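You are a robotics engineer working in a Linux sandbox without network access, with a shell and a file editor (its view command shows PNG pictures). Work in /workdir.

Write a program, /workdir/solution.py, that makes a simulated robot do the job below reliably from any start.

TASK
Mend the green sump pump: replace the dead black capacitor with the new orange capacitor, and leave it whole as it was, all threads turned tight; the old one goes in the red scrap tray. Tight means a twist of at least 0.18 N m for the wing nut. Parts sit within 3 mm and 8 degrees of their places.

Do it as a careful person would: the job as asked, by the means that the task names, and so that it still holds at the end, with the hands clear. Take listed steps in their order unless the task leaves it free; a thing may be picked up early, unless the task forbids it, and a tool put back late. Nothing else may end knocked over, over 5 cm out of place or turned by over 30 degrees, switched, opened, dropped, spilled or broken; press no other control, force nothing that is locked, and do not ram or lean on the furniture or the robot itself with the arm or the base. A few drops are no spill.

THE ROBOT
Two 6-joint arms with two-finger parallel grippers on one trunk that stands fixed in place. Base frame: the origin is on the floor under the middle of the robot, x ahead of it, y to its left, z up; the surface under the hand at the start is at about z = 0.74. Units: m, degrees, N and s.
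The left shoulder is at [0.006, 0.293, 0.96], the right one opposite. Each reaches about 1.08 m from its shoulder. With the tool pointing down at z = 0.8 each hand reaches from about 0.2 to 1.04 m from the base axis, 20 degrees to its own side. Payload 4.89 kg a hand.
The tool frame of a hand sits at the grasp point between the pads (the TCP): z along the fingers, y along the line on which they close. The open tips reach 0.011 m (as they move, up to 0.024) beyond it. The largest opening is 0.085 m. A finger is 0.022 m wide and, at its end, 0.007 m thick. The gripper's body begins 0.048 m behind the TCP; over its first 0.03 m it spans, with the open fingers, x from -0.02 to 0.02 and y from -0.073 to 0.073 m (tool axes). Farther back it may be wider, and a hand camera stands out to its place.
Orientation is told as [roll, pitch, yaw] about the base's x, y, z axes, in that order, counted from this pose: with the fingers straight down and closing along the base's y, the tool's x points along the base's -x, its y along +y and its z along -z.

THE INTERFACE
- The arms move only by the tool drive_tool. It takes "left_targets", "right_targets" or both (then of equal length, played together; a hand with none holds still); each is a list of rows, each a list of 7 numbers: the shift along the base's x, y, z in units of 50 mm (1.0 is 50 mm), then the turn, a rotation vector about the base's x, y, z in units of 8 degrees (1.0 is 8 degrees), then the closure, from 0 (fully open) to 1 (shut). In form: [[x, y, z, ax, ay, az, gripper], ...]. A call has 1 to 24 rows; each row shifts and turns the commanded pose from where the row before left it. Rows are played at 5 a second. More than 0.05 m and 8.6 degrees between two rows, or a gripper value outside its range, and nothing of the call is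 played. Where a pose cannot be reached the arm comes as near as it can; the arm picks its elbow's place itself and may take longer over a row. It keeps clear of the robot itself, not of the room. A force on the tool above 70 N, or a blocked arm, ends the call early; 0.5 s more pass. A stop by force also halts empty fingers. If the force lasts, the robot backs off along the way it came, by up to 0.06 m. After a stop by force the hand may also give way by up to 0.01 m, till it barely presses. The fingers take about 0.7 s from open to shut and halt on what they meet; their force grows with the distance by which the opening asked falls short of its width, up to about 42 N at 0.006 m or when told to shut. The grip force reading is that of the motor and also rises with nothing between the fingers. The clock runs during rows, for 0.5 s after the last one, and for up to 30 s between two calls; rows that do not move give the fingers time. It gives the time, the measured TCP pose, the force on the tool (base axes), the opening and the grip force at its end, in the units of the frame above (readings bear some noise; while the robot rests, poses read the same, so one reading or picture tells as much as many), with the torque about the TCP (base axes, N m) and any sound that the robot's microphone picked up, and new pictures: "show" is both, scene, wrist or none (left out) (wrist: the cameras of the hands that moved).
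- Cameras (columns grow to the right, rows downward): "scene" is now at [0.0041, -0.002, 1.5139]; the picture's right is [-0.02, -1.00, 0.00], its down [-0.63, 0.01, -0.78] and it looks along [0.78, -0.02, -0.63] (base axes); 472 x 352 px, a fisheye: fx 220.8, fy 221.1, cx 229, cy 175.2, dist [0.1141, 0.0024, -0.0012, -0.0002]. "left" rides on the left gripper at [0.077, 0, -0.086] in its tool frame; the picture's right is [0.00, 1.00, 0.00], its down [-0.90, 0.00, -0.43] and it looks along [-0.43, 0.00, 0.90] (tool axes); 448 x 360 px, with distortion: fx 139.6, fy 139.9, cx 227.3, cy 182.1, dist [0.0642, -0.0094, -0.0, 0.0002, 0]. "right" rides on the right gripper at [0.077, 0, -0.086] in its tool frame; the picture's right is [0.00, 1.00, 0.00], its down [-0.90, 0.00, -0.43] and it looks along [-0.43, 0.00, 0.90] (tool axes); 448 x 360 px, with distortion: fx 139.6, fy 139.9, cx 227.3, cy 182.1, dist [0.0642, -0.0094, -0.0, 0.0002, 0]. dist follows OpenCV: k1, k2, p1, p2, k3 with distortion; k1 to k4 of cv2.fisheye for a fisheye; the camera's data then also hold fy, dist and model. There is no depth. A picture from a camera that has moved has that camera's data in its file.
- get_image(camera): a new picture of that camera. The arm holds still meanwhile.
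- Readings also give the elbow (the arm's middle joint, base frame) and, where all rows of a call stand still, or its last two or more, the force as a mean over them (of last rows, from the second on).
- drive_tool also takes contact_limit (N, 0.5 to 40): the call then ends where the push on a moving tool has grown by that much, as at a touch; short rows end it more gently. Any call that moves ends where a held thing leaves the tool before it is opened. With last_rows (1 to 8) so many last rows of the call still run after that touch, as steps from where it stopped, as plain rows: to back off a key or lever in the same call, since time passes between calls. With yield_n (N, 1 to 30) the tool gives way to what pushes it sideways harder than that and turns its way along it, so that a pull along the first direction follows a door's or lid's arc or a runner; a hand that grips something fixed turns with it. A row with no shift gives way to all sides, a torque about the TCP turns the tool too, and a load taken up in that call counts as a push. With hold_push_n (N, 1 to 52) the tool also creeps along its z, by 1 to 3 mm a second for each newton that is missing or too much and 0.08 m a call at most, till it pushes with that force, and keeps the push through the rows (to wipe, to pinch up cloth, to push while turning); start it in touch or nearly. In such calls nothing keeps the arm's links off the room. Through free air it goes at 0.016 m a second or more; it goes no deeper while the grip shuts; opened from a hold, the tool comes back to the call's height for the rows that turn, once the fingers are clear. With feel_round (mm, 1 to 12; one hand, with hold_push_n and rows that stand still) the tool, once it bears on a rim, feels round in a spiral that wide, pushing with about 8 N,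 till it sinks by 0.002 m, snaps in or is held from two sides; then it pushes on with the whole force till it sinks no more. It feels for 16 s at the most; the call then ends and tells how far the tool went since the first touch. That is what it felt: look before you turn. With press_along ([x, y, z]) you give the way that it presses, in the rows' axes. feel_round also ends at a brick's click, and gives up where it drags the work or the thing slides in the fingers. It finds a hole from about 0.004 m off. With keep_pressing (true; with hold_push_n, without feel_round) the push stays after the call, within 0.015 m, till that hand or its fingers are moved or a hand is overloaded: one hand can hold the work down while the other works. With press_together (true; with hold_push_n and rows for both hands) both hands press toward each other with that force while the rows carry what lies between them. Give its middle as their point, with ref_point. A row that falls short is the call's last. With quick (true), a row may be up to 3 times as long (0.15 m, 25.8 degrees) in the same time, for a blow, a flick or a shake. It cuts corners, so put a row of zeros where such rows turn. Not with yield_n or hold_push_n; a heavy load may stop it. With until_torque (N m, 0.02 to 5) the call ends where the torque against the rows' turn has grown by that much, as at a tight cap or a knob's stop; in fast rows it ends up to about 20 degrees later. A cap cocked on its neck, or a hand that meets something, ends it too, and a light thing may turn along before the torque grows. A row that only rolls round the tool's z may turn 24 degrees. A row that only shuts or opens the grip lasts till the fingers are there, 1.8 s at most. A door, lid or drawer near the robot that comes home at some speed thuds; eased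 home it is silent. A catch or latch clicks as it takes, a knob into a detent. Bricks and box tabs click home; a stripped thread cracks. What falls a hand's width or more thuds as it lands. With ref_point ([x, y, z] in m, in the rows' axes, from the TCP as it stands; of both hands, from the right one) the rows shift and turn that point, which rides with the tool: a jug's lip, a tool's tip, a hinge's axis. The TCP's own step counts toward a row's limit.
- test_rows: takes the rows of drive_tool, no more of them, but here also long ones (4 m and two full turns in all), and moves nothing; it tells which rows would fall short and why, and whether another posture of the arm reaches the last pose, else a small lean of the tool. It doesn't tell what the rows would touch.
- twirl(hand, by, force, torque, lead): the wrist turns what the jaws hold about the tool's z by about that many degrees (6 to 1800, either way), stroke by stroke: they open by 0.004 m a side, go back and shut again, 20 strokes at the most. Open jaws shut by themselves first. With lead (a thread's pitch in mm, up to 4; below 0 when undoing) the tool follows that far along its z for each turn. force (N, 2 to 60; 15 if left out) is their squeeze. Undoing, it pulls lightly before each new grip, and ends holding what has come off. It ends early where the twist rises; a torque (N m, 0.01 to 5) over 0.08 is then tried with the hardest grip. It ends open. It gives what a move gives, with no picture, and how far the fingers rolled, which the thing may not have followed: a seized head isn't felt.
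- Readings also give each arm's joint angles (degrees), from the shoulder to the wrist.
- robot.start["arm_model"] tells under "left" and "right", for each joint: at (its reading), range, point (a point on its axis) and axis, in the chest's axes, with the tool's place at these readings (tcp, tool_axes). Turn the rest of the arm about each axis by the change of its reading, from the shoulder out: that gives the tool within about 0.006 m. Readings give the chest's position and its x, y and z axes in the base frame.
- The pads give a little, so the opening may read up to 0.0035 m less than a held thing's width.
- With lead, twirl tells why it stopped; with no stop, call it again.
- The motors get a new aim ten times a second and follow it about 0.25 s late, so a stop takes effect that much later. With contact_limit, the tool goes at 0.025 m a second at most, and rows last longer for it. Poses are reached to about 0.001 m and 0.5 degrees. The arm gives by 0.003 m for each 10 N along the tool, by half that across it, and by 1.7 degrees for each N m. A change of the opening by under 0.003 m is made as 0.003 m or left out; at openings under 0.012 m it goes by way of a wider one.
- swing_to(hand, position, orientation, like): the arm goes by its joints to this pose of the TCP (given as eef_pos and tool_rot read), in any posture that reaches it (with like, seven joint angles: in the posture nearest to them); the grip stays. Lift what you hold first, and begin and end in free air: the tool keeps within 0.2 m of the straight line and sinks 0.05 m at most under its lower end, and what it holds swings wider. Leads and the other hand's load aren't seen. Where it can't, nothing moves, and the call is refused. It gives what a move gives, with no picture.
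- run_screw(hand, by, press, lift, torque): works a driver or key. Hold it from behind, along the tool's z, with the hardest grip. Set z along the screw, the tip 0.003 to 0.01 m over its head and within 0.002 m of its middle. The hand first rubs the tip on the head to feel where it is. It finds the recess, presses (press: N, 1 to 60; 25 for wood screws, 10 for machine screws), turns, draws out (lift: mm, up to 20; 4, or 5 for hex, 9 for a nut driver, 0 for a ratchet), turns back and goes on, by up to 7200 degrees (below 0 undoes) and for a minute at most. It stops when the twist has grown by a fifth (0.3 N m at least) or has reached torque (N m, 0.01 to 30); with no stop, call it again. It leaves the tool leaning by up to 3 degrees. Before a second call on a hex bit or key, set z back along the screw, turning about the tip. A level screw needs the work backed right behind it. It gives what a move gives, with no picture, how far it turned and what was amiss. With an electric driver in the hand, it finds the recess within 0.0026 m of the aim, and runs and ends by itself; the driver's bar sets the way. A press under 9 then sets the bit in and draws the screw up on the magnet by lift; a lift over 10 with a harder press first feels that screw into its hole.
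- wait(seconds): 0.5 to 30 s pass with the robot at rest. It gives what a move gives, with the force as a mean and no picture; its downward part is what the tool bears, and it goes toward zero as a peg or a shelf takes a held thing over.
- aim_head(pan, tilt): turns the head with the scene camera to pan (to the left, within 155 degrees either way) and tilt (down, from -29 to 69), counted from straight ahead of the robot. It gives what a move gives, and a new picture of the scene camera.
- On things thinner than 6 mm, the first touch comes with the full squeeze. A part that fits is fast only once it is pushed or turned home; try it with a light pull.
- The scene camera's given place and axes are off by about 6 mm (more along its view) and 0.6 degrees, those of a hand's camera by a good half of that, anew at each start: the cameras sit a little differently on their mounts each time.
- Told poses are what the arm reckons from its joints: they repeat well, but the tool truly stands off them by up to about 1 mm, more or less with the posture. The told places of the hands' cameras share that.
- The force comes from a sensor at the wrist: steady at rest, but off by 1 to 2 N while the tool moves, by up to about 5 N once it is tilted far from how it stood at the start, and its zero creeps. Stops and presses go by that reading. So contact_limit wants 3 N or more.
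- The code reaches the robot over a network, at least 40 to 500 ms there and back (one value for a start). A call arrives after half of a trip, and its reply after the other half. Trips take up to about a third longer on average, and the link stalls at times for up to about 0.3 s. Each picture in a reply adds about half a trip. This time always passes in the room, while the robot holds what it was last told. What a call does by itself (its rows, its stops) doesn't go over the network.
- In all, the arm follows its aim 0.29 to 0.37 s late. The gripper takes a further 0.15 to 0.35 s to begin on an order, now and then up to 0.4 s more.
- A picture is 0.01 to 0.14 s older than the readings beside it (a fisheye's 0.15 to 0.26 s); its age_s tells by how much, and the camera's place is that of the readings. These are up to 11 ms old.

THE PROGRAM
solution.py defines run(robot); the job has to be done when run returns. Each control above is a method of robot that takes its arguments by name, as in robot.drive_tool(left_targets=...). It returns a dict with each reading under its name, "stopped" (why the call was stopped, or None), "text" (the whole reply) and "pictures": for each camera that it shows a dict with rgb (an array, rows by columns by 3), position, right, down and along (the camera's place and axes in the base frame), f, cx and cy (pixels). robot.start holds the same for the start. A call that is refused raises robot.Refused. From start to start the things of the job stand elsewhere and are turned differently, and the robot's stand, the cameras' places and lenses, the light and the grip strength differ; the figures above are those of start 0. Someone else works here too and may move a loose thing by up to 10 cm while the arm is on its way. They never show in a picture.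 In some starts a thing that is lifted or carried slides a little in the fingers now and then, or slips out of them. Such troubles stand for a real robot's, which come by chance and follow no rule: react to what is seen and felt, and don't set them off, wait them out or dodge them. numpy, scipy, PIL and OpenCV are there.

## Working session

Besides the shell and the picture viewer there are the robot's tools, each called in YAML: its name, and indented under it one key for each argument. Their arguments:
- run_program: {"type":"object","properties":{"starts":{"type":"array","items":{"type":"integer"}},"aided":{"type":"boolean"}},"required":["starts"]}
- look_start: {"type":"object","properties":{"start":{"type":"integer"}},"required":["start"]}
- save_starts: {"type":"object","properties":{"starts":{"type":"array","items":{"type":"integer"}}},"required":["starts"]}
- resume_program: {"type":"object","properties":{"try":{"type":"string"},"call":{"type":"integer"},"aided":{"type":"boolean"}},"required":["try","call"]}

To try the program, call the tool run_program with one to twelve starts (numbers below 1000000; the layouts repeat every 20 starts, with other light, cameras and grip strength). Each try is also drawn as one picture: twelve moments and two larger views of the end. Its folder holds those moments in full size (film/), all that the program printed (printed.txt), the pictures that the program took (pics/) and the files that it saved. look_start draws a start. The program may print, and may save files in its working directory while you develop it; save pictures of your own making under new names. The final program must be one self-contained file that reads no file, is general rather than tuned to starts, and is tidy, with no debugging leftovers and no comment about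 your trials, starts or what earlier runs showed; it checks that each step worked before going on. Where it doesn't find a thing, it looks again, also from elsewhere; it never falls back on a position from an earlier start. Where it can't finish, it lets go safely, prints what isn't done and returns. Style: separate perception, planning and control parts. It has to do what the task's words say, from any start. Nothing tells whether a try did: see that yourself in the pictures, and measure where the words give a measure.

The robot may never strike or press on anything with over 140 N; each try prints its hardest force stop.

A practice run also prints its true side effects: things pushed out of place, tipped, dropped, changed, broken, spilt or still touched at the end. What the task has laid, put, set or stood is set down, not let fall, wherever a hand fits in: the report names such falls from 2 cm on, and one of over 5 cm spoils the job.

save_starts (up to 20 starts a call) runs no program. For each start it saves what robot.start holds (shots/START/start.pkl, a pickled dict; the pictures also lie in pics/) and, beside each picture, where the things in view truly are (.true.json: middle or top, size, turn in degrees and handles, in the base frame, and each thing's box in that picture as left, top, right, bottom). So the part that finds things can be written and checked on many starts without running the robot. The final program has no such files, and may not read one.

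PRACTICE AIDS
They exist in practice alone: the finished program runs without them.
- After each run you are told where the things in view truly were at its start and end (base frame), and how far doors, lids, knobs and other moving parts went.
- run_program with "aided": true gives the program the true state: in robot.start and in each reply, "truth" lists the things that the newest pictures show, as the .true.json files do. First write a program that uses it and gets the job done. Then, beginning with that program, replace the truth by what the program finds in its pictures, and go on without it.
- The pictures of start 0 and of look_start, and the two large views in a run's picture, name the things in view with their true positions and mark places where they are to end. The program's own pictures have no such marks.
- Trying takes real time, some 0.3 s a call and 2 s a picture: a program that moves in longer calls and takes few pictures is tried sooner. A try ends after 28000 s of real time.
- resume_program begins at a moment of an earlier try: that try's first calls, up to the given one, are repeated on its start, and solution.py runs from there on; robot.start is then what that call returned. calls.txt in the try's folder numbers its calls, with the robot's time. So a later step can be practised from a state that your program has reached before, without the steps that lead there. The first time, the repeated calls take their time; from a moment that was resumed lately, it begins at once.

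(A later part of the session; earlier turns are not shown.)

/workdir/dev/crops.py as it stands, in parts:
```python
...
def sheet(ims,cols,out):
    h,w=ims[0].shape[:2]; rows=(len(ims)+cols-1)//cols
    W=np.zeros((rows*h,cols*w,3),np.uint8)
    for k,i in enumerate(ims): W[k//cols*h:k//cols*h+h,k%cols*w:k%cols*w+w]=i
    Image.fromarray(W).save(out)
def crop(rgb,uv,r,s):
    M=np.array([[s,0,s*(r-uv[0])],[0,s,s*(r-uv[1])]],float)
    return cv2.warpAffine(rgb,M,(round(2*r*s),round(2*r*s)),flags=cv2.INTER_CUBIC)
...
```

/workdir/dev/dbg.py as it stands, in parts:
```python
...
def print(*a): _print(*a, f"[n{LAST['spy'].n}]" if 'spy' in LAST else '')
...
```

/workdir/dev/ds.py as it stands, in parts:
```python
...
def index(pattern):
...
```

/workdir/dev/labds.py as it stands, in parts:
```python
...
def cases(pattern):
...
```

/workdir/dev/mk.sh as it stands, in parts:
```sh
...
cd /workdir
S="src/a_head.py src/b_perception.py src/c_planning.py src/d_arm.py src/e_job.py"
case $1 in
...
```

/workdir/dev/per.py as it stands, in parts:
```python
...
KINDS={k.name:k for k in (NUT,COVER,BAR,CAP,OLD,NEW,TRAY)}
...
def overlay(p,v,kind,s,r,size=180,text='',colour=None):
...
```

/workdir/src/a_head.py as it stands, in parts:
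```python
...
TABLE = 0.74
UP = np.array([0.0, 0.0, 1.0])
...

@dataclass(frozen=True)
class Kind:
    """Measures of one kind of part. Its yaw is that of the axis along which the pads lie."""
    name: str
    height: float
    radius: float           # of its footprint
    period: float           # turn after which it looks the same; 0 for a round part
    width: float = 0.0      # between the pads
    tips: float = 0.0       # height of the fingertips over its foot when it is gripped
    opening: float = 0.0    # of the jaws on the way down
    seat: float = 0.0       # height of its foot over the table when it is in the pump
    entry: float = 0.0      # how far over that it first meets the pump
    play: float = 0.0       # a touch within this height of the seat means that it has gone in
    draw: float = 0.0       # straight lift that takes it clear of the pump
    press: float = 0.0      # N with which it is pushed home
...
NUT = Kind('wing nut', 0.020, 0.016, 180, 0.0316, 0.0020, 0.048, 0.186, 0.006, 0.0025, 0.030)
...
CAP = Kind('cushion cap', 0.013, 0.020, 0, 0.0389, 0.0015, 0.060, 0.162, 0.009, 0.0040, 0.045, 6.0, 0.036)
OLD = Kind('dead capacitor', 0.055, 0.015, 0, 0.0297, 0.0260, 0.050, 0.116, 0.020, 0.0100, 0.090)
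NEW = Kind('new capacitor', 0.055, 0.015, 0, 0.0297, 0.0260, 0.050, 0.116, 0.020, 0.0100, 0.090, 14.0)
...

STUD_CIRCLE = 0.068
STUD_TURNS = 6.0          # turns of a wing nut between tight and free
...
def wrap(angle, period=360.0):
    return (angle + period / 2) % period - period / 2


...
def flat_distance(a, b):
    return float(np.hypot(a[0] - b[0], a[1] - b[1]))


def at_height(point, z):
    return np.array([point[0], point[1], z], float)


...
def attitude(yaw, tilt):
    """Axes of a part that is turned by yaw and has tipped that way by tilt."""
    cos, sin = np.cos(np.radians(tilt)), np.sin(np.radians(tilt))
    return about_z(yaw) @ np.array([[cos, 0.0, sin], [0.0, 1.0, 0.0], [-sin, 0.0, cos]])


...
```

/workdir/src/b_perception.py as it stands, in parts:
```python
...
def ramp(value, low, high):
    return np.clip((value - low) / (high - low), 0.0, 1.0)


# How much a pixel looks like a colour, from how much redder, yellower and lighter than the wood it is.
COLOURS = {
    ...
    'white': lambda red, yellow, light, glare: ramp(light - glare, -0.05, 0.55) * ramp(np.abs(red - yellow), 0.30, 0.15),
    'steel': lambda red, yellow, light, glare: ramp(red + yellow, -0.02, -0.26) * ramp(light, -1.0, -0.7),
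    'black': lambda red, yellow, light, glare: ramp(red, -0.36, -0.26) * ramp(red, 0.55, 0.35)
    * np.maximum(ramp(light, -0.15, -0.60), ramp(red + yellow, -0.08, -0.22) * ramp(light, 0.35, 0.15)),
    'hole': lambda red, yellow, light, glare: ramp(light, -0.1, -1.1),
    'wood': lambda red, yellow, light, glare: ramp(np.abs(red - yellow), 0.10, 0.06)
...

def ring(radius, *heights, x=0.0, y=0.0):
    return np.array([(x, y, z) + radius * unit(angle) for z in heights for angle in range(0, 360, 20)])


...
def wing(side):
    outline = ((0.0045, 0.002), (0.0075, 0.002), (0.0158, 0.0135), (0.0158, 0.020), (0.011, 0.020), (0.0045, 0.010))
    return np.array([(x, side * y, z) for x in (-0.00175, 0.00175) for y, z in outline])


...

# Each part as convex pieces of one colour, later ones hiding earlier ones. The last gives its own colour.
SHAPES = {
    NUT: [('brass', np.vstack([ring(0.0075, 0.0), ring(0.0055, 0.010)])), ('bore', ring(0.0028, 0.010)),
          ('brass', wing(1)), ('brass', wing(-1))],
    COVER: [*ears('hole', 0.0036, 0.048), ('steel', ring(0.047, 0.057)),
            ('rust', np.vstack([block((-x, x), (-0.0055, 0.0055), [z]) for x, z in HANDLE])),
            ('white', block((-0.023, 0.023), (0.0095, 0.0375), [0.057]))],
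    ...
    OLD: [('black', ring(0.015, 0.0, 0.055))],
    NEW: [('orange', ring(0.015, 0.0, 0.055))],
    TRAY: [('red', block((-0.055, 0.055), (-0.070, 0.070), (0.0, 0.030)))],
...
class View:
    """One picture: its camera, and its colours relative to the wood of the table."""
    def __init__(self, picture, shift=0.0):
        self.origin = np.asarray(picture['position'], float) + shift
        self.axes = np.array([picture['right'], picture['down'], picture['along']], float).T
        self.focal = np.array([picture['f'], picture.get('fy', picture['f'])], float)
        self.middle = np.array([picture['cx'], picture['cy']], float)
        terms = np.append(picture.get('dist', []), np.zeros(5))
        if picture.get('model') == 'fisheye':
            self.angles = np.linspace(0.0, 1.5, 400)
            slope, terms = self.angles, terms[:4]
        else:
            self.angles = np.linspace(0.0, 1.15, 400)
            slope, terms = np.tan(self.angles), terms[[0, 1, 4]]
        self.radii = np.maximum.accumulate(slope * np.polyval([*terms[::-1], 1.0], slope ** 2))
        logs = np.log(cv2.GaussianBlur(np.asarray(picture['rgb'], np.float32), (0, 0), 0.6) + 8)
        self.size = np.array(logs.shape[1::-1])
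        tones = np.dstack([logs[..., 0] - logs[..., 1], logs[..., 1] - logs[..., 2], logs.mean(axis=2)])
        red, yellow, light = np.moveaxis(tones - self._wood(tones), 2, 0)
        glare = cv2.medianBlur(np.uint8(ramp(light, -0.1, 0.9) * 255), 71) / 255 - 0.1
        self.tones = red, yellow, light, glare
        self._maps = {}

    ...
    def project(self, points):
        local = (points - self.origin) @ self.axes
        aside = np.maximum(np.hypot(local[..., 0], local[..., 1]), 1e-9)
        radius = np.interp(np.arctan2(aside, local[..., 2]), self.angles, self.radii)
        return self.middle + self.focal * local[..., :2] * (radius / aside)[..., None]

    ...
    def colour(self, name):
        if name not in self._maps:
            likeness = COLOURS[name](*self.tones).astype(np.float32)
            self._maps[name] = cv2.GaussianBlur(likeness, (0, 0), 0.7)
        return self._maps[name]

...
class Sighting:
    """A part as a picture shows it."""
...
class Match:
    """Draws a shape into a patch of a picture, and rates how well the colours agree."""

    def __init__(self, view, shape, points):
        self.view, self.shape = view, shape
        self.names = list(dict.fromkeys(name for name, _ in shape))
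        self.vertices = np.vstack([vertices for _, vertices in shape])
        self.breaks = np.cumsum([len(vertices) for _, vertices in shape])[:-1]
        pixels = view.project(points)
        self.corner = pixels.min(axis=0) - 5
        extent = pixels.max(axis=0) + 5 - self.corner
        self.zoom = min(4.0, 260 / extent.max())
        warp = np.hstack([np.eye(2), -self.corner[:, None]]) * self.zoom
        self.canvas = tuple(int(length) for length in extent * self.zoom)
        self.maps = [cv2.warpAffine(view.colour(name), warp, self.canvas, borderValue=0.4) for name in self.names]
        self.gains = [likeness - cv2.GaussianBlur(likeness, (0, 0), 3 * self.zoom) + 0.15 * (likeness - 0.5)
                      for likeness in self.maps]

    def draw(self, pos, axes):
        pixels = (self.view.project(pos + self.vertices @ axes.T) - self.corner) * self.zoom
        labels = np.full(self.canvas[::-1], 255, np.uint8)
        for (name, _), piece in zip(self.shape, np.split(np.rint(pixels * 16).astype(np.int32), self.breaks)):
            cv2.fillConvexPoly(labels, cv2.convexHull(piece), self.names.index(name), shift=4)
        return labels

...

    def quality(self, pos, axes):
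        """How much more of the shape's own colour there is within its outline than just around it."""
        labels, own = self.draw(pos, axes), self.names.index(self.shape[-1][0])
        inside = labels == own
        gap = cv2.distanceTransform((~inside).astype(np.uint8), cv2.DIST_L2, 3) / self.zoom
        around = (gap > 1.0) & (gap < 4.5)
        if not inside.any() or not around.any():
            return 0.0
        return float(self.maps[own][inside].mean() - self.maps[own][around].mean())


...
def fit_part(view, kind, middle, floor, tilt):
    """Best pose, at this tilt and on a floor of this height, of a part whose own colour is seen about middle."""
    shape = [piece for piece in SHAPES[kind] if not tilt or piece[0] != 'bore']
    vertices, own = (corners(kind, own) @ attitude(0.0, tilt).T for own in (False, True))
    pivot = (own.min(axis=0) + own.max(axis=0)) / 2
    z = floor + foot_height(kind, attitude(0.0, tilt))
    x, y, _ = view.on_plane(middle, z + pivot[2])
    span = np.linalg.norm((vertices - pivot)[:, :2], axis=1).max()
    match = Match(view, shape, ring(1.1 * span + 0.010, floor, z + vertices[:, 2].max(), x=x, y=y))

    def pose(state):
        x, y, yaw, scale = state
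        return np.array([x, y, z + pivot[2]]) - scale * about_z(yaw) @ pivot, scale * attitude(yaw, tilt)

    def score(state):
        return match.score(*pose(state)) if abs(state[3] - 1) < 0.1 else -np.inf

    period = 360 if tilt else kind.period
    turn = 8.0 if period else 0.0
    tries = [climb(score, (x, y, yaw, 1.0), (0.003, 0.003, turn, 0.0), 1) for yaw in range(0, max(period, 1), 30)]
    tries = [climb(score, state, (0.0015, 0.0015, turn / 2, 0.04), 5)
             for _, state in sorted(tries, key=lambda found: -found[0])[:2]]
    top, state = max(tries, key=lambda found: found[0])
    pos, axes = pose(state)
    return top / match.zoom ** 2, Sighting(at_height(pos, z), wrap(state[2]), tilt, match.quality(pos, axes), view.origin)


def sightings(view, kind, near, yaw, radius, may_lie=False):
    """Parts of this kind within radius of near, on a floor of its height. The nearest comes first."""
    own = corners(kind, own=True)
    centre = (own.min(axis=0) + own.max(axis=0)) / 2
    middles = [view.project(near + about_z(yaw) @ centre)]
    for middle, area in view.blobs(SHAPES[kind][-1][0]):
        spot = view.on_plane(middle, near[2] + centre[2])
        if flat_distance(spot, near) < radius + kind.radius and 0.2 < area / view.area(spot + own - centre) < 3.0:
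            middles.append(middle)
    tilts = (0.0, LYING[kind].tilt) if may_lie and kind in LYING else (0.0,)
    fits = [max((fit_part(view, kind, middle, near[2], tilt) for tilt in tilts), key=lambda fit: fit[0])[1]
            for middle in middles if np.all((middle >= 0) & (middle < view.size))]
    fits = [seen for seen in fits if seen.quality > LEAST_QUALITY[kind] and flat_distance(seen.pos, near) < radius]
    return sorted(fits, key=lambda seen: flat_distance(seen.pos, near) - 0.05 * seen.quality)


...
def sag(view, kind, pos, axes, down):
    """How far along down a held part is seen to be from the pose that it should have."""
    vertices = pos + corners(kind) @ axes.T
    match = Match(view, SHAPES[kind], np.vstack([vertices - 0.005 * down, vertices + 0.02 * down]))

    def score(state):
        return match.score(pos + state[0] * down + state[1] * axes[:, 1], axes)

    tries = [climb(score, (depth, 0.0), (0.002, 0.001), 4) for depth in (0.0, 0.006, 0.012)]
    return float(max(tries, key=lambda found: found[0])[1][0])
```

View /workdir/tmp/m1.png

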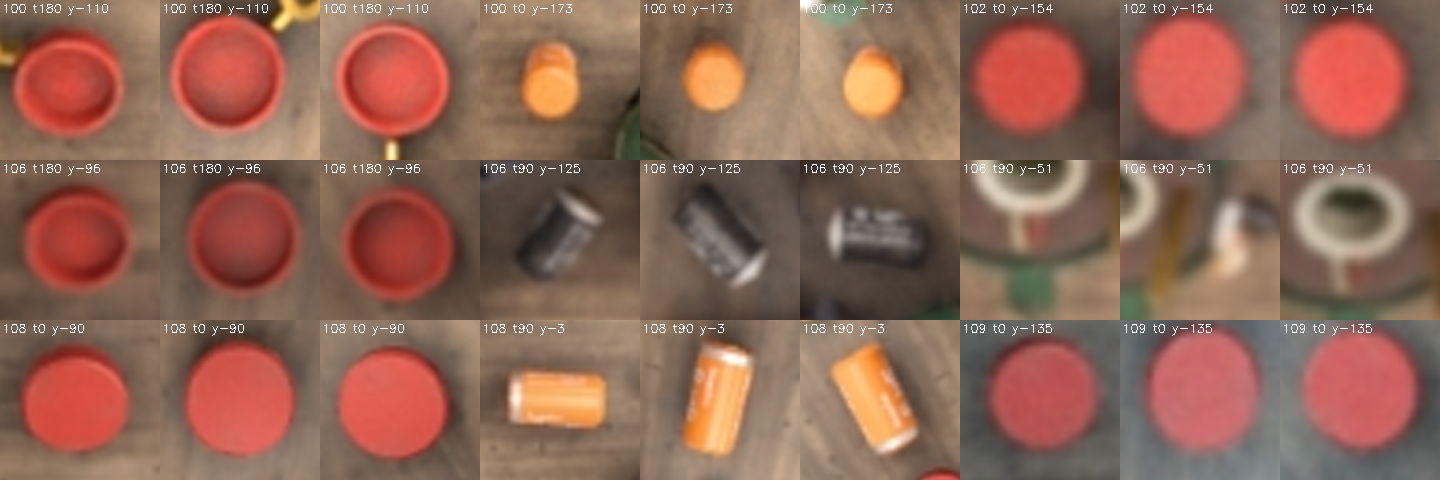

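```bash
cd /workdir && mkdir -p tmp/src_023 && cp src/* tmp/src_023/ && python3 - <<'E'
import re
p='src/a_head.py'; s=open(p).read()
a=s.index('@dataclass(frozen=True)\nclass Lying'); b=s.index('STUD_CIRCLE = ')
s=s[:a]+'''@dataclass(frozen=True)
class Lying:
    """How a part that has tipped over is gripped, and turned toward upright."""
    along: float            # how far from its foot the jaws take it
    pitches: tuple = ()     # of the hand, at the grip and at the release


# By kind and tilt.
LYING = {NUT: {98: Lying(0.016, (8.0, -58.0)), 180: Lying(0.016, (0.0, -45.0))},
         CAP: {90: Lying(0.009, (35.0, -55.0)), 180: Lying(0.0065, (35.0, -55.0))},
         NEW: {90: Lying(0.036, (35.0, -55.0)), 180: Lying(0.022, (35.0, -55.0))},
         OLD: {90: Lying(0.028)}}

'''+s[b:]
open(p,'w').write(s)

p='src/b_perception.py'; s=open(p).read()
s=s.replace("""    'steel': lambda""","""    'silver': lambda red, yellow, light, glare: ramp(light, 0.0, 0.45) * ramp(red + yellow, 0.55, 0.15),
    'steel': lambda""")
s=s.replace("""    NUT: [('brass', np.vstack([ring(0.0075, 0.0), ring(0.0055, 0.010)])), ('bore', ring(0.0028, 0.010)),
          ('brass', wing(1)), ('brass', wing(-1))],""","""    NUT: [('bore', ring(0.0028, 0.0)), ('brass', np.vstack([ring(0.0075, 0.0), ring(0.0055, 0.010)])),
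          ('bore', ring(0.0028, 0.010)), ('brass', wing(1)), ('brass', wing(-1))],""")
s=s.replace("""    NEW: [('orange', ring(0.015, 0.0, 0.055))],""","""    NEW: [('silver', np.vstack([ring(0.013, 0.0), ring(0.015, 0.003)])), ('orange', ring(0.015, 0.003, 0.055))],""")
s=s.replace("""# Each part as convex pieces of one colour, later ones hiding earlier ones. The last gives its own colour.""","""# Each part as convex pieces of one colour, from its foot up. The last gives its own colour.""")
s=s.replace('''    def __init__(self, view, shape, points):
        self.view, self.shape = view, shape
        self.names = list(dict.fromkeys(name for name, _ in shape))
''','''    def __init__(self, view, kind, tilt, points):
        shape = SHAPES[kind][::-1] if tilt > 135 else SHAPES[kind]
        shape = [piece for piece in shape if piece[0] != 'bore' or not 45 < tilt < 135]
        self.view, self.shape = view, shape
        self.names = list(dict.fromkeys(name for name, _ in SHAPES[kind][::-1]))
''')
s=s.replace('''        labels, own = self.draw(pos, axes), self.names.index(self.shape[-1][0])
        inside = labels == own
''','''        inside = self.draw(pos, axes) == 0
''').replace("return float(self.maps[own][inside].mean() - self.maps[own][around].mean())","return float(self.maps[0][inside].mean() - self.maps[0][around].mean())")
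s=s.replace('''    shape = [piece for piece in SHAPES[kind] if not tilt or piece[0] != 'bore']
''','').replace("match = Match(view, shape, ring(","match = Match(view, kind, tilt, ring(")
s=s.replace("Match(view, SHAPES[kind], np.vstack","Match(view, kind, 0, np.vstack")
s=s.replace("period = 360 if tilt else kind.period\n    turn","period = 360 if tilt % 180 else kind.period\n    turn")
s=s.replace("tilts = (0.0, LYING[kind].tilt) if may_lie and kind in LYING else (0.0,)","tilts = [0, *LYING.get(kind, ())] if may_lie else [0]")
open(p,'w').write(s)
E
cat > dev/t11.py <<'E'
import sys; sys.path.insert(0,'/workdir/dev')
from labds import *
K=cases(sys.argv[1]); kind=KINDS[sys.argv[2]]; ims=[]
for c in K:
    if c['kind'] is not kind or not 0.7<c['p'][2]<0.8: continue
    out=[]
    for e in c['far']+c['near']:
        p=pic(e); v=View(p); uv=v.project(c['p'])
        if not np.all((uv>0)&(uv<v.size)): out.append('   -'); continue
        fits=[fit_part(v,kind,uv,TABLE,t) for t in [0,*LYING.get(kind,())]]
        sc,s=max(fits,key=lambda f:f[0]); second=sorted(f[0] for f in fits)[-2] if len(fits)>1 else 0
        mid=s.pos+attitude(s.yaw,s.tilt)[:,2]*kind.height/2
        out.append(f"{s.tilt:3.0f}{'' if abs(s.tilt-c['tilt'])<10 else '!'} q{s.quality:.2f} m{1-second/sc:.2f} e{flat_distance(mid,c['p'])*1000:.0f} y{wrap(s.yaw-c['yaw'],360 if s.tilt%180 else 180):.0f}")
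    print(c['run'][-3:],c['tilt'],' | '.join(out))
E
python3 dev/t11.py '024_*' 'wing nut' | grep -v ' 0   0 q.*|   0 q.*|   0 q.*|   0 q.*|   0 q.*|   0 q' | cut -c1-190; python3 dev/t11.py '024_*' 'new capacitor'; python3 dev/t11.py '024_*' 'dead capacitor'
```

```text
100 98  98 q0.80 m0.42 e7 y88 |  98 q0.81 m0.34 e8 y91 |  98 q0.80 m0.47 e7 y88 |  98 q0.81 m0.27 e4 y93 |  98 q0.74 m0.52 e4 y86 |  98 q0.82 m0.47 e2 y85
100 180  98! q0.59 m0.07 e11 y-126 |  98! q0.57 m0.09 e13 y-122 |  98! q0.57 m0.04 e10 y130 | 180 q0.80 m0.01 e4 y-90 | 180 q0.78 m0.23 e4 y-89 | 180 q0.74 m0.15 e3 y-88
100 0  98! q0.48 m0.20 e10 y-54 |  98! q0.51 m0.08 e10 y-57 |  98! q0.43 m0.22 e3 y62 |   0 q0.78 m0.04 e4 y-89 |   0 q0.76 m0.18 e4 y-89 |   0 q0.79 m0.17 e4 y-89
101 0  98! q0.39 m0.19 e7 y-49 |  98! q0.43 m0.21 e7 y-58 |   0 q0.52 m0.03 e3 y89 |   0 q0.78 m0.02 e2 y-88 |   0 q0.79 m0.18 e2 y-90 |   0 q0.80 m0.08 e2 y-90
101 0  98! q0.45 m0.08 e3 y44 |  98! q0.46 m0.20 e7 y-66 |   0 q0.56 m0.05 e4 y86 |  98! q0.73 m0.02 e3 y-86 |   0 q0.74 m0.17 e2 y90 |   0 q0.79 m0.12 e2 y-90
101 180  98! q0.47 m0.25 e7 y55 |  98! q0.46 m0.11 e8 y-61 |  98! q0.54 m0.19 e4 y-66 |  98! q0.57 m0.12 e6 y-57 |  98! q0.59 m0.05 e6 y-113 |  98! q0.53 m0.13 e8 y55
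102 98  98 q0.54 m0.32 e6 y-85 |  98 q0.51 m0.27 e6 y-85 |  98 q0.53 m0.23 e6 y-85 |  98 q0.82 m0.37 e4 y-85 |  98 q0.71 m0.52 e4 y-88 |  98 q0.79 m0.47 e3 y-95
102 0  98! q0.45 m0.20 e5 y54 |  98! q0.43 m0.24 e9 y-57 |  98! q0.48 m0.19 e8 y-53 |   0 q0.78 m0.04 e4 y89 |   0 q0.79 m0.19 e4 y-90 |   0 q0.74 m0.06 e3 y-89
102 98  98 q0.63 m0.37 e5 y-96 |  98 q0.58 m0.35 e4 y-101 |  98 q0.59 m0.31 e5 y-89 |  98 q0.71 m0.34 e5 y-93 |  98 q0.74 m0.54 e3 y-97 |  98 q0.71 m0.41 e4 y-92
103 0  98! q0.44 m0.20 e7 y65 |  98! q0.41 m0.06 e8 y60 |  98! q0.51 m0.19 e7 y92 |  98! q0.54 m0.12 e7 y68 |  98! q0.49 m0.10 e4 y-129 |  98! q0.56 m0.08 e5 y-118
103 98  98 q0.70 m0.34 e3 y89 |  98 q0.69 m0.21 e3 y84 |  98 q0.70 m0.38 e3 y90 |  98 q0.75 m0.32 e3 y89 |  98 q0.77 m0.53 e1 y89 |  98 q0.77 m0.59 e2 y87
103 180  98! q0.54 m0.20 e8 y-68 |  98! q0.56 m0.14 e9 y-62 |  98! q0.46 m0.20 e9 y58 | 180 q0.77 m0.01 e5 y87 | 180 q0.78 m0.26 e1 y90 | 180 q0.78 m0.21 e3 y-89
104 0  98! q0.49 m0.19 e8 y-114 |  98! q0.52 m0.13 e8 y-104 |  98! q0.43 m0.23 e11 y-56 |   0 q0.77 m0.05 e7 y-89 |   0 q0.78 m0.19 e7 y-89 |   0 q0.74 m0.12 e5 y90
104 98  98 q0.13 m0.50 e20 y-86 | 180! q-0.00 m-0.07 e11 y-4 |  98 q0.67 m0.20 e3 y-106
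105 98  98 q0.78 m0.27 e5 y-98 |  98 q0.71 m0.30 e5 y-98 |  98 q0.73 m0.20 e5 y-90 |  98 q0.82 m0.50 e5 y-92 |  98 q0.83 m0.57 e5 y-88 |  98 q0.81 m0.45 e4 y-90
105 180  98! q0.55 m0.12 e10 y53 |  98! q0.56 m0.20 e8 y90 |  98! q0.55 m0.03 e10 y99 | 180 q0.80 m0.01 e5 y90 | 180 q0.77 m0.26 e5 y-89 | 180 q0.77 m0.15 e3 y-88
105 0  98! q0.34 m0.10 e8 y57 |  98! q0.34 m0.01 e8 y53 |  98! q0.38 m0.07 e9 y59 |  98! q0.39 m0.13 e4 y-48 |  98! q0.47 m0.09 e8 y58 |  98! q0.48 m0.03 e7 y-119
106 0  98! q0.33 m0.07 e7 y124 |  98! q0.46 m0.17 e4 y-126 |  98! q0.43 m0.27 e2 y-119 |  98! q0.68 m0.01 e2 y-74 |   0 q0.77 m0.19 e2 y-90
106 0  98! q0.31 m0.12 e7 y59 |  98! q0.51 m0.23 e5 y-62 |  98! q0.50 m0.21 e4 y-55 |   0 q0.77 m0.06 e1 y-88 |   0 q0.77 m0.21 e0 y-89 |   0 q0.74 m0.05 e1 y-89
106 0  98! q0.55 m0.21 e1 y97 |  98! q0.47 m0.26 e1 y58 |  98! q0.57 m0.20 e2 y81 |  98! q0.52 m0.18 e2 y58 |  98! q0.42 m0.16 e5 y-57 |  98! q0.55 m0.17 e4 y-65
107 0  98! q0.47 m0.22 e2 y-53 |  98! q0.46 m0.06 e8 y50 |  98! q0.48 m0.23 e7 y126 |  98! q0.72 m0.05 e3 y83 |   0 q0.75 m0.18 e1 y89 |   0 q0.78 m0.15 e4 y-90
107 0  98! q0.50 m0.17 e4 y-108 |  98! q0.64 m0.16 e4 y-97 |  98! q0.40 m0.23 e2 y-68 |  98! q0.50 m0.15 e3 y-59 |  98! q0.51 m0.11 e6 y56 |  98! q0.47 m0.18 e0 y130
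107 0  98! q0.45 m0.27 e7 y52 |  98! q0.39 m0.17 e7 y49 |  98! q0.56 m0.19 e4 y107 |  98! q0.49 m0.15 e5 y78 |  98! q0.50 m0.14 e3 y126 |  98! q0.52 m0.12 e6 y-121
108 0   0 q0.46 m0.14 e3 y87 |   0 q0.79 m0.04 e3 y-88 |   0 q0.41 m0.24 e3 y-89 |   0 q0.79 m0.00 e2 y90 |   0 q0.79 m0.21 e3 y-89
108 98  98 q0.80 m0.21 e3 y-86 |  98 q0.79 m0.12 e3 y-88 |  98 q0.79 m0.41 e2 y-88 |  98 q0.80 m0.47 e2 y-93 |  98 q0.82 m0.55 e1 y-92 |  98 q0.81 m0.45 e3 y-87
108 98  98 q0.70 m0.31 e4 y90 |  98 q0.70 m0.27 e4 y94 |  98 q0.63 m0.23 e3 y92 |  98 q0.74 m0.29 e3 y92 |  98 q0.80 m0.58 e1 y89 |  98 q0.80 m0.51 e2 y88
109 0  98! q0.38 m0.13 e11 y50 |  98! q0.50 m0.25 e1 y-115 |   0 q0.51 m0.03 e6 y-88 |   0 q0.80 m0.02 e1 y-89 |   0 q0.77 m0.21 e3 y90 |   0 q0.76 m0.11 e2 y-90
109 0  98! q0.45 m0.10 e10 y54 |  98! q0.49 m0.22 e1 y-55 |   0 q0.58 m0.04 e8 y-83 |   0 q0.80 m0.07 e2 y-90 |   0 q0.80 m0.25 e3 y89 |   0 q0.77 m0.13 e2 y90
109 180  98! q0.49 m0.25 e5 y59 |  98! q0.47 m0.20 e4 y-63 |  98! q0.51 m0.21 e0 y73 |  98! q0.52 m0.15 e3 y60 | 180 q0.74 m0.00 e4 y-89 |  98! q0.51 m0.09 e2 y53
110 98  98 q0.76 m0.50 e2 y-91 |  98 q0.47 m0.47 e3 y-90 |  98 q0.80 m0.42 e3 y-90 |  98 q0.82 m0.28 e2 y-86 |  98 q0.80 m0.56 e3 y-92 |  98 q0.81 m0.46 e2 y-94
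110 0  98! q0.47 m0.16 e2 y50 |  98! q0.44 m0.23 e1 y65 |  98! q0.41 m0.13 e1 y54 |  98! q0.70 m0.02 e1 y78 |   0 q0.78 m0.17 e2 y-90 |   0 q0.79 m0.19 e3 y-89
111 0  98! q0.48 m0.17 e6 y55 |  98! q0.46 m0.22 e3 y-62 |  98! q0.44 m0.15 e5 y-51 |   0 q0.79 m0.07 e3 y-88 |   0 q0.81 m0.24 e1 y-90 |   0 q0.76 m0.13 e2 y-90
111 98  98 q0.69 m0.30 e2 y94 |  98 q0.72 m0.24 e3 y96 |  98 q0.66 m0.27 e2 y95
100 0   0 q0.52 m0.15 e7 y-7 |   0 q0.73 m0.05 e7 y-7 |   0 q0.57 m0.09 e7 y-7 |   0 q0.70 m0.24 e6 y-7 |   0 q0.70 m0.46 e6 y-7 |   0 q0.40 m0.54 e2 y-7
106 90 180! q-0.00 m-0.62 e36 y51 | 180! q0.00 m2.79 e32 y51 | 180! q0.00 m2.02 e42 y51
108 90  90 q0.60 m0.49 e1 y90 |  90 q0.78 m0.48 e1 y89 |  90 q0.51 m0.51 e1 y90 |  90 q0.57 m0.60 e1 y89 |  90 q0.54 m0.53 e5 y89 |  90 q0.61 m0.59 e5 y89
102 0   0 q0.53 m0.00 e5 y-90 |   0 q0.43 m0.17 e4 y-90 |   0 q0.49 m0.00 e1 y-90 |   0 q0.57 m0.17 e4 y-90 |   0 q0.68 m0.45 e3 y-90 |   0 q0.61 m0.42 e4 y-90
106 90  90 q0.41 m0.03 e24 y-144 |  90 q0.43 m0.18 e21 y109 |  90 q0.50 m0.06 e31 y154 |  90 q0.38 m0.19 e19 y-117 |  90 q0.51 m0.35 e11 y-95 |  90 q0.36 m0.46 e12 y-96
108 0   0 q0.56 m0.02 e4 y75 |   0 q0.46 m0.17 e3 y75 |  90! q0.59 m0.03 e22 y155
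```

```bash
cd /workdir && cat > dev/t12.py <<'E'
import sys; sys.path.insert(0,'/workdir/dev')
from labds import *
K=cases('024_*'); items=[]
for c in K:
    if c['kind'] is OLD and c['p'][2]>0.7 and c['tilt']>10: items+=[(e,c['p']) for e in (c['far'][1],c['near'][0],c['near'][2])]
D=index('023_start48'); items+=[(e,np.array([0.688,-0.103,0.755])) for e in D if e['n'] in (156,158)]
items+=[(e,np.array([0.755,0.38,0.755])) for e in D if e['n'] in (158,)]
cols=[]
for e,q in items:
    p=pic(e); v=View(p); uv=v.project(q); red,yellow,light,glare=v.tones
    g=lambda a,lo,hi: np.dstack([np.uint8(ramp(a,lo,hi)*255)]*3)
    cols.append([crop(im,uv,40,2) for im in (p['rgb'],g(red,-0.4,0.4),g(yellow,-0.4,0.4),g(light,-1.5,0.5),g(v.colour('black'),0,1))])
sheet([c[k] for k in range(5) for c in cols],len(cols),'/workdir/tmp/m1.png')
E
python3 dev/t12.py
```

```text
(no output)
```

View /workdir/tmp/m1.png

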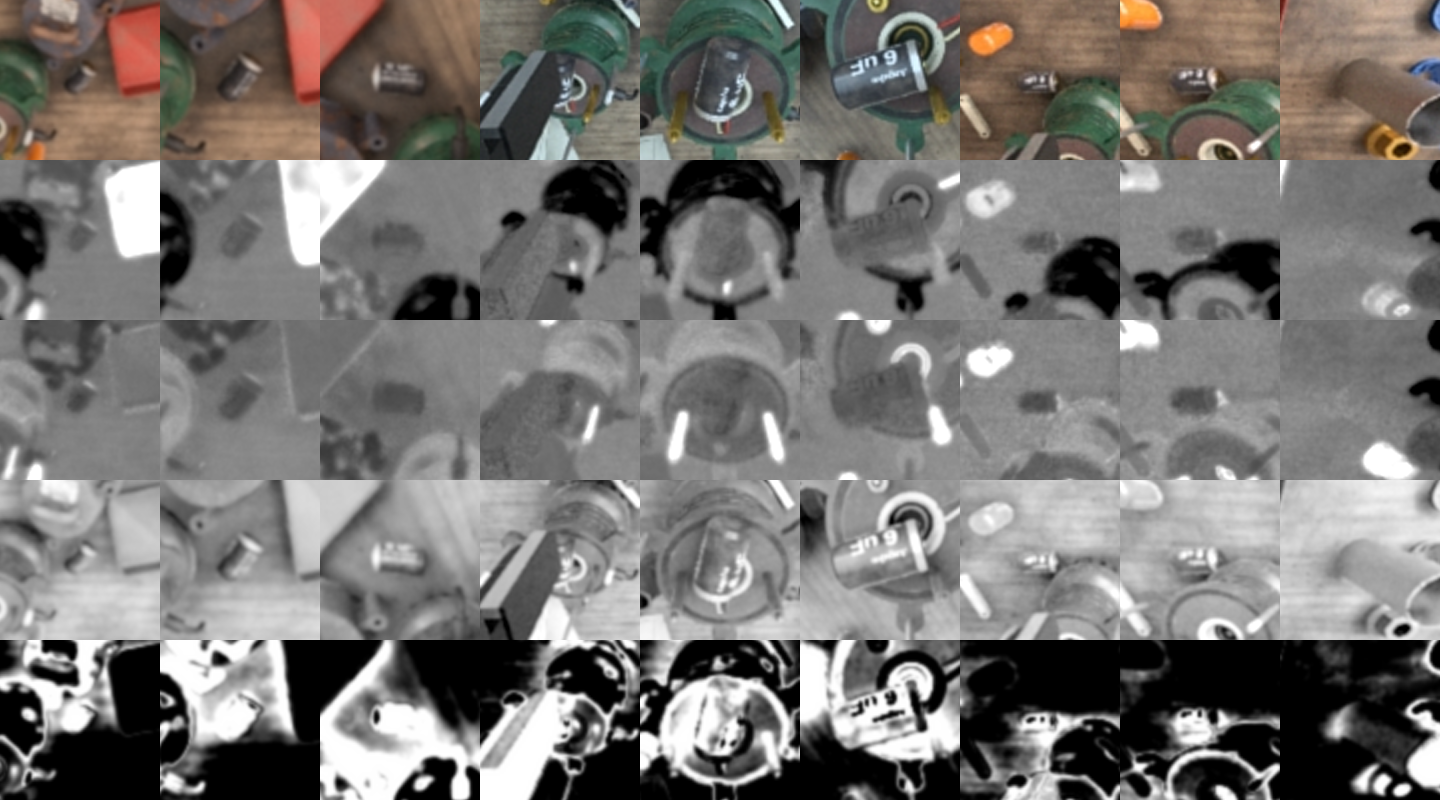

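```bash
cd /workdir && cat > dev/t13.py <<'E'
import sys; sys.path.insert(0,'/workdir/dev')
from labds import *
ims=[];rows=[]
for e in index('02[234]_*'):
    T=[t for t in e['truth'] if 'black' in t['name']]
    if not T or e['cam']=='scene' or T[0]['centre'][2]>0.8 or T[0]['centre'][2]<0.7: continue
    if not(e['part'] and 'dead' in e['part'][0]): continue
    t=T[0]; p=pic(e); v=View(p); c=np.array(t['centre'])
    top=c+UP*(0.027 if t['tilt']<10 else 0.0); uv=v.project(top)
    if not np.all((uv>8)&(uv<v.size-8)): continue
    r=int(max(2,0.008*140/np.linalg.norm(top-v.origin))); x,y=np.rint(uv).astype(int)
    m=[float(np.median(a[y-r:y+r+1,x-r:x+r+1])) for a in v.tones]
    rows.append((e['run'][-5:],e['n'],t['tilt'],*np.round(m,2)))
    red,yellow,light,glare=v.tones; g=lambda a,lo,hi: np.dstack([np.uint8(ramp(a,lo,hi)*255)]*3)
    ims.append([crop(im,uv,45,1.3) for im in (p['rgb'],g(red+yellow,-0.5,0.5))])
R=np.array([r[3:] for r in rows]); print(len(R)); print(np.percentile(np.c_[R,R[:,0]+R[:,1],R[:,0]-R[:,1]],[0,10,50,90,100],axis=0).round(2))
ims=ims[::max(1,len(ims)//24)][:24]
sheet([c[k] for h in (ims[:12],ims[12:]) for k in range(2) for c in h],12,'/workdir/tmp/m1.png')
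E
python3 dev/t13.py
```

```text
50
[[-0.37 -0.18 -0.55 -0.1  -0.32 -0.42]
 [-0.13 -0.16 -0.46 -0.1  -0.27  0.02]
 [-0.05 -0.09 -0.32 -0.1  -0.15  0.05]
 [-0.02 -0.07 -0.02 -0.05 -0.09  0.07]
 [ 0.16  0.05  0.21  0.07  0.07  0.25]]
```

View /workdir/tmp/m1.png

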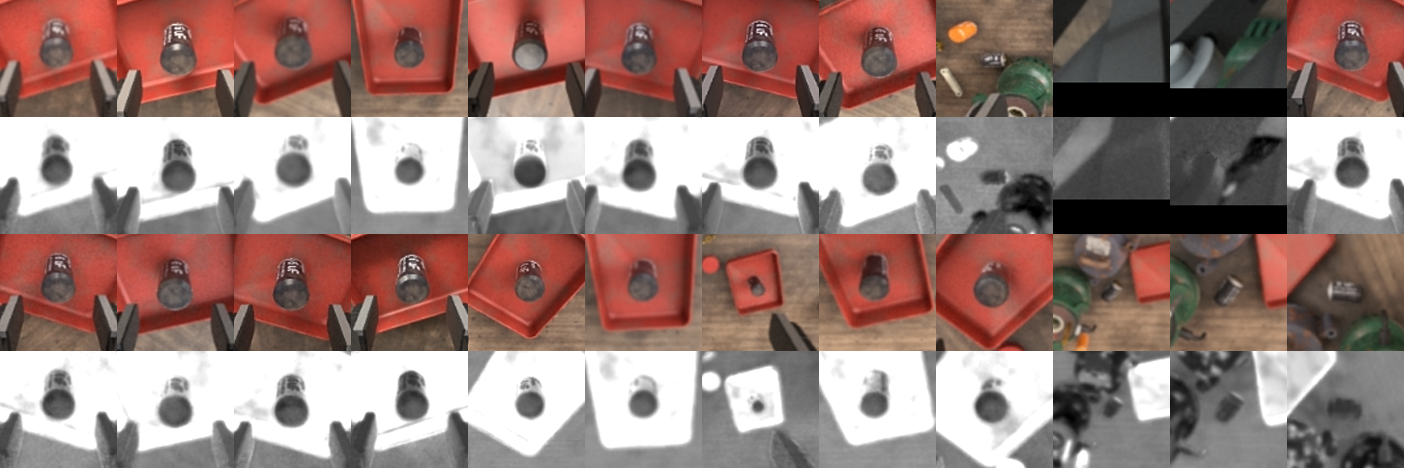

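```bash
cd /workdir && python3 - <<'E'
p='src/b_perception.py'; s=open(p).read()
s=s.replace('''# How much a pixel looks like a colour''','''def faded(warmth):
    """How much of the warm colour of the surface around it, wood or tray, a pixel lacks."""
    surface = np.maximum(cv2.morphologyEx(warmth, cv2.MORPH_CLOSE, np.ones((61, 61))) - 0.3, 0.0)
    return (surface - warmth) / (surface + 0.2)


# How much a pixel looks like a colour''')
a=s.index("    'black': lambda"); b=s.index("    'hole': lambda")
s=s[:a]+"""    'black': lambda red, yellow, light, glare: ramp(faded(red + yellow), 0.15, 0.55) * ramp(red - yellow, -0.12, -0.04),
"""+s[b:]
s=s.replace('''    def quality(self, pos, axes):''','''    def agreement(self, pos, axes):
        """Correlation between the picture and the shape, blurred as the camera would."""
        drawn = cv2.GaussianBlur((self.draw(pos, axes) == 0).astype(np.float32), (0, 0), 1.2 * self.zoom)
        return float(cv2.matchTemplate(self.maps[0], drawn, cv2.TM_CCOEFF_NORMED)[0, 0])

    def quality(self, pos, axes):''')
s=s.replace('''    top, state = max(tries, key=lambda found: found[0])
    pos, axes = pose(state)
    return top / match.zoom ** 2, Sighting(at_height(pos, z), wrap(state[2]), tilt, match.quality(pos, axes), view.origin)''','''    _, state = max(tries, key=lambda found: found[0])
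    pos, axes = pose(state)
    return match.agreement(pos, axes), Sighting(at_height(pos, z), wrap(state[2]), tilt, match.quality(pos, axes), view.origin)''')
open(p,'w').write(s)
E
cat > dev/t11.py <<'E'
import sys; sys.path.insert(0,'/workdir/dev')
from labds import *
K=cases(sys.argv[1]); kind=KINDS[sys.argv[2]]; ims=[]
for c in K:
    if c['kind'] is not kind or not 0.7<c['p'][2]<0.8: continue
    out=[]
    for e in c['far'][1:]+c['near']:
        p=pic(e); v=View(p); uv=v.project(c['p'])
        if not np.all((uv>0)&(uv<v.size)): out.append('   -'); continue
        fits=[fit_part(v,kind,uv,TABLE,t) for t in [0,*LYING.get(kind,())]]
        sc,s=max(fits,key=lambda f:f[0])
        mid=s.pos+attitude(s.yaw,s.tilt)[:,2]*kind.height/2
        out.append(f"{' ' if abs(s.tilt-c['tilt'])<10 else '!'}"+','.join(f'{100*f[0]:.0f}' for f in fits)+(f" q{s.quality:.2f} e{flat_distance(mid,c['p'])*1000:.0f}" if kind is not NUT else ''))
    print(c['run'][-3:],f"{c['tilt']:3d}",' '.join(out))
E
python3 dev/t11.py '024_*' 'wing nut' | sort -k2,2n; python3 dev/t11.py '024_*' 'new capacitor'; python3 dev/t11.py '024_*' 'dead capacitor'
```

```text
100   0  96,88,77 !97,87,97  98,90,74  96,79,90  97,84,79
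101   0  97,88,93  94,81,77  97,94,74  96,81,87  98,82,85
101   0  97,90,94  93,83,79  97,95,71  95,80,90  97,82,84
102   0  97,88,96 !95,87,96  97,89,74  97,81,72  96,81,87
103   0  85,72,76  82,80,77  76,67,67 !94,77,95  92,80,90
104   0  97,93,83 !97,87,98  97,88,75  97,81,88  96,80,65
105   0  73,62,66  70,58,65  67,54,59  88,74,86  86,72,84
106   0  95,92,90  95,93,92  98,88,92 !96,81,97  96,87,95
106   0  97,87,97  96,88,91  97,90,75  96,82,86  97,81,86
106   0  98,86,89 !95,86,96  97,93,72  96,79,86
107   0  95,86,76  97,94,93  97,90,90  97,84,97  97,85,94
107   0  97,84,76 !97,87,98  98,96,72  96,78,90  97,84,71
107   0 !97,97,86  94,89,73  98,88,89  97,84,95  98,83,95
108   0  98,86,83  98,80,76  97,94,72  97,84,81
109   0  95,88,94  94,88,79  98,90,72  96,81,87  96,80,89
109   0 !97,88,98  95,83,76  98,94,73  95,80,86  96,81,88
110   0  98,89,96  97,87,88  97,94,72  96,77,89  96,84,80
111   0  98,89,92  98,87,83  98,89,73  97,81,83  97,80,89
100  98  85,97,89  82,97,83  67,97,93  82,96,81  84,97,64
102  98  88,91,90  86,87,87  92,95,89  85,97,87  80,93,91
102  98  94,97,79  93,97,79  85,97,82  84,97,78  63,95,80
103  98 !82,81,71  80,82,79  82,83,73  77,91,84  81,95,82
104  98 !-9,-10,-9  71,74,74
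105  98 !84,97,97 !79,98,98  76,97,83  57,96,77  86,98,61
108  98  83,84,81 !86,84,78  92,92,73  77,96,82  74,95,86
108  98  97,98,78  90,98,75  76,96,82  66,97,78  84,97,63
110  98  83,96,87  85,97,88  65,97,92  73,95,67  82,96,69
111  98  90,97,93  92,95,94
100 180  85,85,95  90,85,95  77,90,97  86,79,95  86,82,93
101 180  91,88,95  92,91,96  91,88,96  93,86,95  91,86,97
103 180  90,90,97  94,87,97  82,85,96  85,80,95  82,80,95
105 180  66,60,67 !59,54,59  46,68,77  84,81,94  61,54,67
109 180  84,78,87  80,77,86  80,74,86  90,81,93  90,83,95
100   0  98,96,92 q0.73 e7  94,92,87 q0.57 e7  98,91,68 q0.70 e6  98,75,60 q0.70 e6  85,76,78 q0.40 e2
106  90 !0,0,0 q0.00 e14 !0,0,0 q0.00 e22
108  90  81,99,79 q0.78 e1  78,97,57 q0.51 e1  71,95,44 q0.57 e1  74,92,42 q0.54 e5  73,95,55 q0.61 e5
102   0  80,65 q0.56 e2  75,60 q0.67 e3  96,93 q0.81 e3  95,73 q0.83 e3 !84,87 q0.61 e18
106  90 !54,41 q0.45 e17 !65,62 q0.46 e32 !63,50 q0.55 e11  32,37 q0.26 e3  42,51 q0.44 e2
108   0  64,52 q0.61 e5  66,51 q0.40 e18
```

```bash
cd /workdir && python3 - <<'E'
p='src/b_perception.py'; s=open(p).read()
a=s.index("def faded("); b=s.index("# How much a pixel looks like a colour")
s=s[:a]+'''def faded(red, yellow):
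    """How much a pixel lacks the warm colour of the surface around it, be that the wood or the red tray."""
    likeness = ramp(red + yellow, -0.03, -0.12) * ramp(red - yellow, -0.12, -0.04)
    for outline in cv2.findContours(np.uint8(red > 0.25), cv2.RETR_EXTERNAL, cv2.CHAIN_APPROX_SIMPLE)[0]:
        if cv2.contourArea(outline) > 500:
            inside = cv2.fillConvexPoly(np.zeros(red.shape, np.uint8), cv2.convexHull(outline), 1) > 0
            likeness[inside] = ramp(red[inside] / np.percentile(red[inside], 60), 0.8, 0.45)
    return likeness


'''+s[b:]
s=s.replace("ramp(faded(red + yellow), 0.15, 0.55) * ramp(red - yellow, -0.12, -0.04),","faded(red, yellow),")
open(p,'w').write(s)
E
cat > dev/t14.py <<'E'
import sys; sys.path.insert(0,'/workdir/dev')
from labds import *
ims=[];out=[]
for e in index(sys.argv[1]):
    T=[t for t in e['truth'] if 'black' in t['name']]
    if not T or e['cam']=='scene' or T[0]['centre'][2]>0.8 or T[0]['centre'][2]<0.7: continue
    if not(e['part'] and 'dead' in e['part'][0]): continue
    t=T[0]; p=pic(e); v=View(p); c=np.array(t['centre']); uv=v.project(c)
    if not np.all((uv>8)&(uv<v.size-8)) or np.linalg.norm(c-v.origin)>0.5: continue
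    fits=[fit_part(v,OLD,uv,t['foot_top_z'][0],k) for k in (0,90)]; sc,s=max(fits,key=lambda f:f[0])
    mid=s.pos+attitude(s.yaw,s.tilt)[:,2]*OLD.height/2
    txt=f"{'!' if abs(s.tilt-t['tilt'])>10 else ''}a{sc*100:.0f} q{s.quality*100:.0f} e{flat_distance(mid,c)*1000:.0f}"; out.append(txt)
    if sc<0.8 or t['tilt']>10: ims.append(overlay(p,v,OLD,s,45,140,txt,'black'))
print('; '.join(out)); sheet(ims[:20],10,'/workdir/tmp/m1.png')
E
python3 dev/t14.py '02[234]_*'
```

```text
a91 q85 e5; a92 q89 e5; a93 q81 e2; a89 q73 e1; a93 q82 e3; a91 q78 e2; a86 q70 e4; a84 q77 e8; a74 q62 e3; a87 q75 e3; a89 q86 e5; a89 q77 e3; a90 q84 e2; a91 q78 e2; a90 q77 e5; a94 q81 e2; a96 q83 e7; !a97 q85 e2; a85 q87 e5; a87 q78 e5; a91 q85 e4; a94 q83 e1; a91 q81 e4; a97 q87 e3; a94 q87 e2; a89 q76 e2; a88 q84 e3; a82 q80 e5; a96 q85 e5; a72 q59 e3; a93 q78 e5; a88 q68 e1; a85 q61 e3; a71 q68 e3; a91 q78 e5; a91 q74 e3; a78 q64 e3; !a69 q48 e22; !a53 q49 e11; !a65 q46 e27; !a66 q58 e9; a38 q27 e3; a53 q46 e2; a62 q53 e1; a78 q57 e4
```

View /workdir/tmp/m1.png

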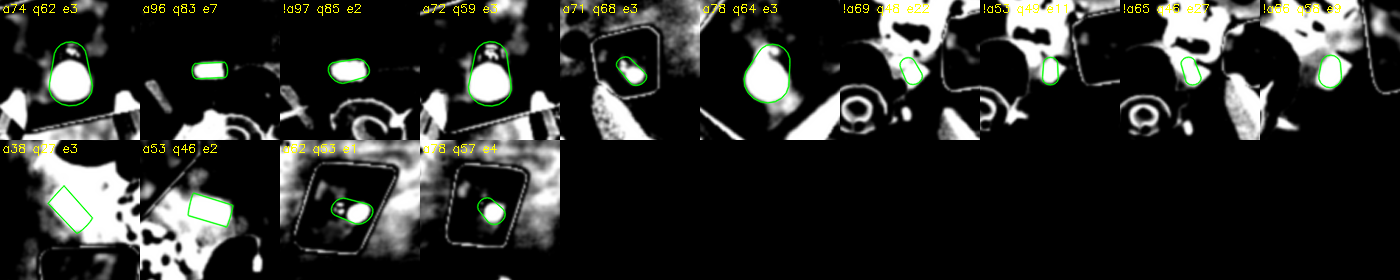

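```bash
cd /workdir && python3 - <<'E'
p='src/b_perception.py'; s=open(p).read()
a=s.index("def faded("); b=s.index("def ring(")
s=s[:a]+'''def local_median(values, low, high, window):
    return low + (high - low) / 255 * cv2.medianBlur(np.uint8(ramp(values, low, high) * 255), int(window) | 1)


@dataclass
class Tones:
    """How much redder, yellower and lighter than the wood each pixel is, and the wood around it."""
    red: np.ndarray
    yellow: np.ndarray
    light: np.ndarray
    glare: np.ndarray       # lightness of the surroundings
    cast: np.ndarray        # red and yellow of the surroundings


def faded(t):
    """How much a pixel lacks the warm colour of the surface around it, be that the wood or the red tray."""
    likeness = ramp(t.red + t.yellow - t.cast, -0.02, -0.13) * ramp(t.red - t.yellow, -0.12, -0.04)
    for outline in cv2.findContours(np.uint8(t.red > 0.25), cv2.RETR_EXTERNAL, cv2.CHAIN_APPROX_SIMPLE)[0]:
        if cv2.contourArea(outline) > 500:
            inside = cv2.fillConvexPoly(np.zeros(t.red.shape, np.uint8), cv2.convexHull(outline), 1) > 0
            likeness[inside] = ramp(t.red[inside] / np.percentile(t.red[inside], 60), 0.8, 0.45)
    return likeness


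# How much a pixel looks like each colour, from 0 to 1.
COLOURS = {
    'brass': lambda t: ramp(t.yellow - t.red + 0.2 * np.maximum(t.light, 0), 0.05, 0.30)
    * ramp(t.red + 0.22 * t.light, 0.24, 0.14) * ramp(t.red, -0.30, -0.18),
    'bore': lambda t: 1 - COLOURS['brass'](t),
    'orange': lambda t: ramp(t.red + 0.22 * t.light + 0.1 * t.yellow, 0.10, 0.34) * ramp(t.yellow, 0.0, 0.10),
    'red': lambda t: ramp(t.red, 0.12, 0.48) * ramp(t.yellow, 0.25, 0.12),
    'green': lambda t: ramp(t.red - t.yellow, -0.12, -0.36) * ramp(t.red, -0.15, -0.28),
    'white': lambda t: ramp(t.light - t.glare, -0.05, 0.55) * ramp(np.abs(t.red - t.yellow), 0.30, 0.15),
    'silver': lambda t: ramp(t.light, 0.0, 0.45) * ramp(t.red + t.yellow, 0.55, 0.15),
    'steel': lambda t: ramp(t.red + t.yellow, -0.02, -0.26) * ramp(t.light, -1.0, -0.7),
    'rust': lambda t: 1 - COLOURS['steel'](t),
    'black': faded,
    'hole': lambda t: ramp(t.light, -0.1, -1.1),
    'wood': lambda t: ramp(np.abs(t.red - t.yellow), 0.10, 0.06) * ramp(np.abs(t.red + t.yellow + 0.05), 0.28, 0.22)
    * ramp(np.abs(t.light - t.glare + 0.1), 0.55, 0.45),
}


'''+s[b:]
s=s.replace('''        glare = cv2.medianBlur(np.uint8(ramp(light, -0.1, 0.9) * 255), 71) / 255 - 0.1
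        self.tones = red, yellow, light, glare
''','''        hand_width = 0.11 * self.focal[0] / max(self.origin[2] - TABLE, 0.1)
        self.tones = Tones(red, yellow, light, local_median(light, -0.1, 0.9, 71),
                           local_median(red + yellow, -0.3, 0.1, hand_width))
''').replace("COLOURS[name](*self.tones)","COLOURS[name](self.tones)")
open(p,'w').write(s)
E
python3 dev/t14.py '02[234]_*'
```

```text
a91 q85 e5; a92 q89 e5; a93 q81 e2; a89 q73 e1; a93 q82 e3; a91 q78 e2; a86 q70 e4; a84 q77 e8; a76 q62 e3; a87 q75 e3; a89 q86 e5; a89 q77 e3; a90 q84 e2; a91 q78 e2; a90 q77 e5; a94 q81 e2; a96 q81 e10; !a99 q85 e4; a85 q87 e5; a87 q78 e5; a91 q85 e4; a94 q83 e1; a91 q81 e4; a97 q87 e3; a94 q87 e2; a89 q76 e2; a88 q84 e3; a82 q80 e5; a96 q85 e5; a72 q59 e3; a93 q78 e5; a88 q68 e1; a85 q61 e3; a70 q68 e3; a91 q78 e5; a91 q74 e3; a78 q64 e3; a64 q75 e7; !a73 q71 e9; a63 q54 e26; !a87 q72 e6; a90 q74 e3; a81 q80 e3; a74 q53 e0; a79 q57 e4
```

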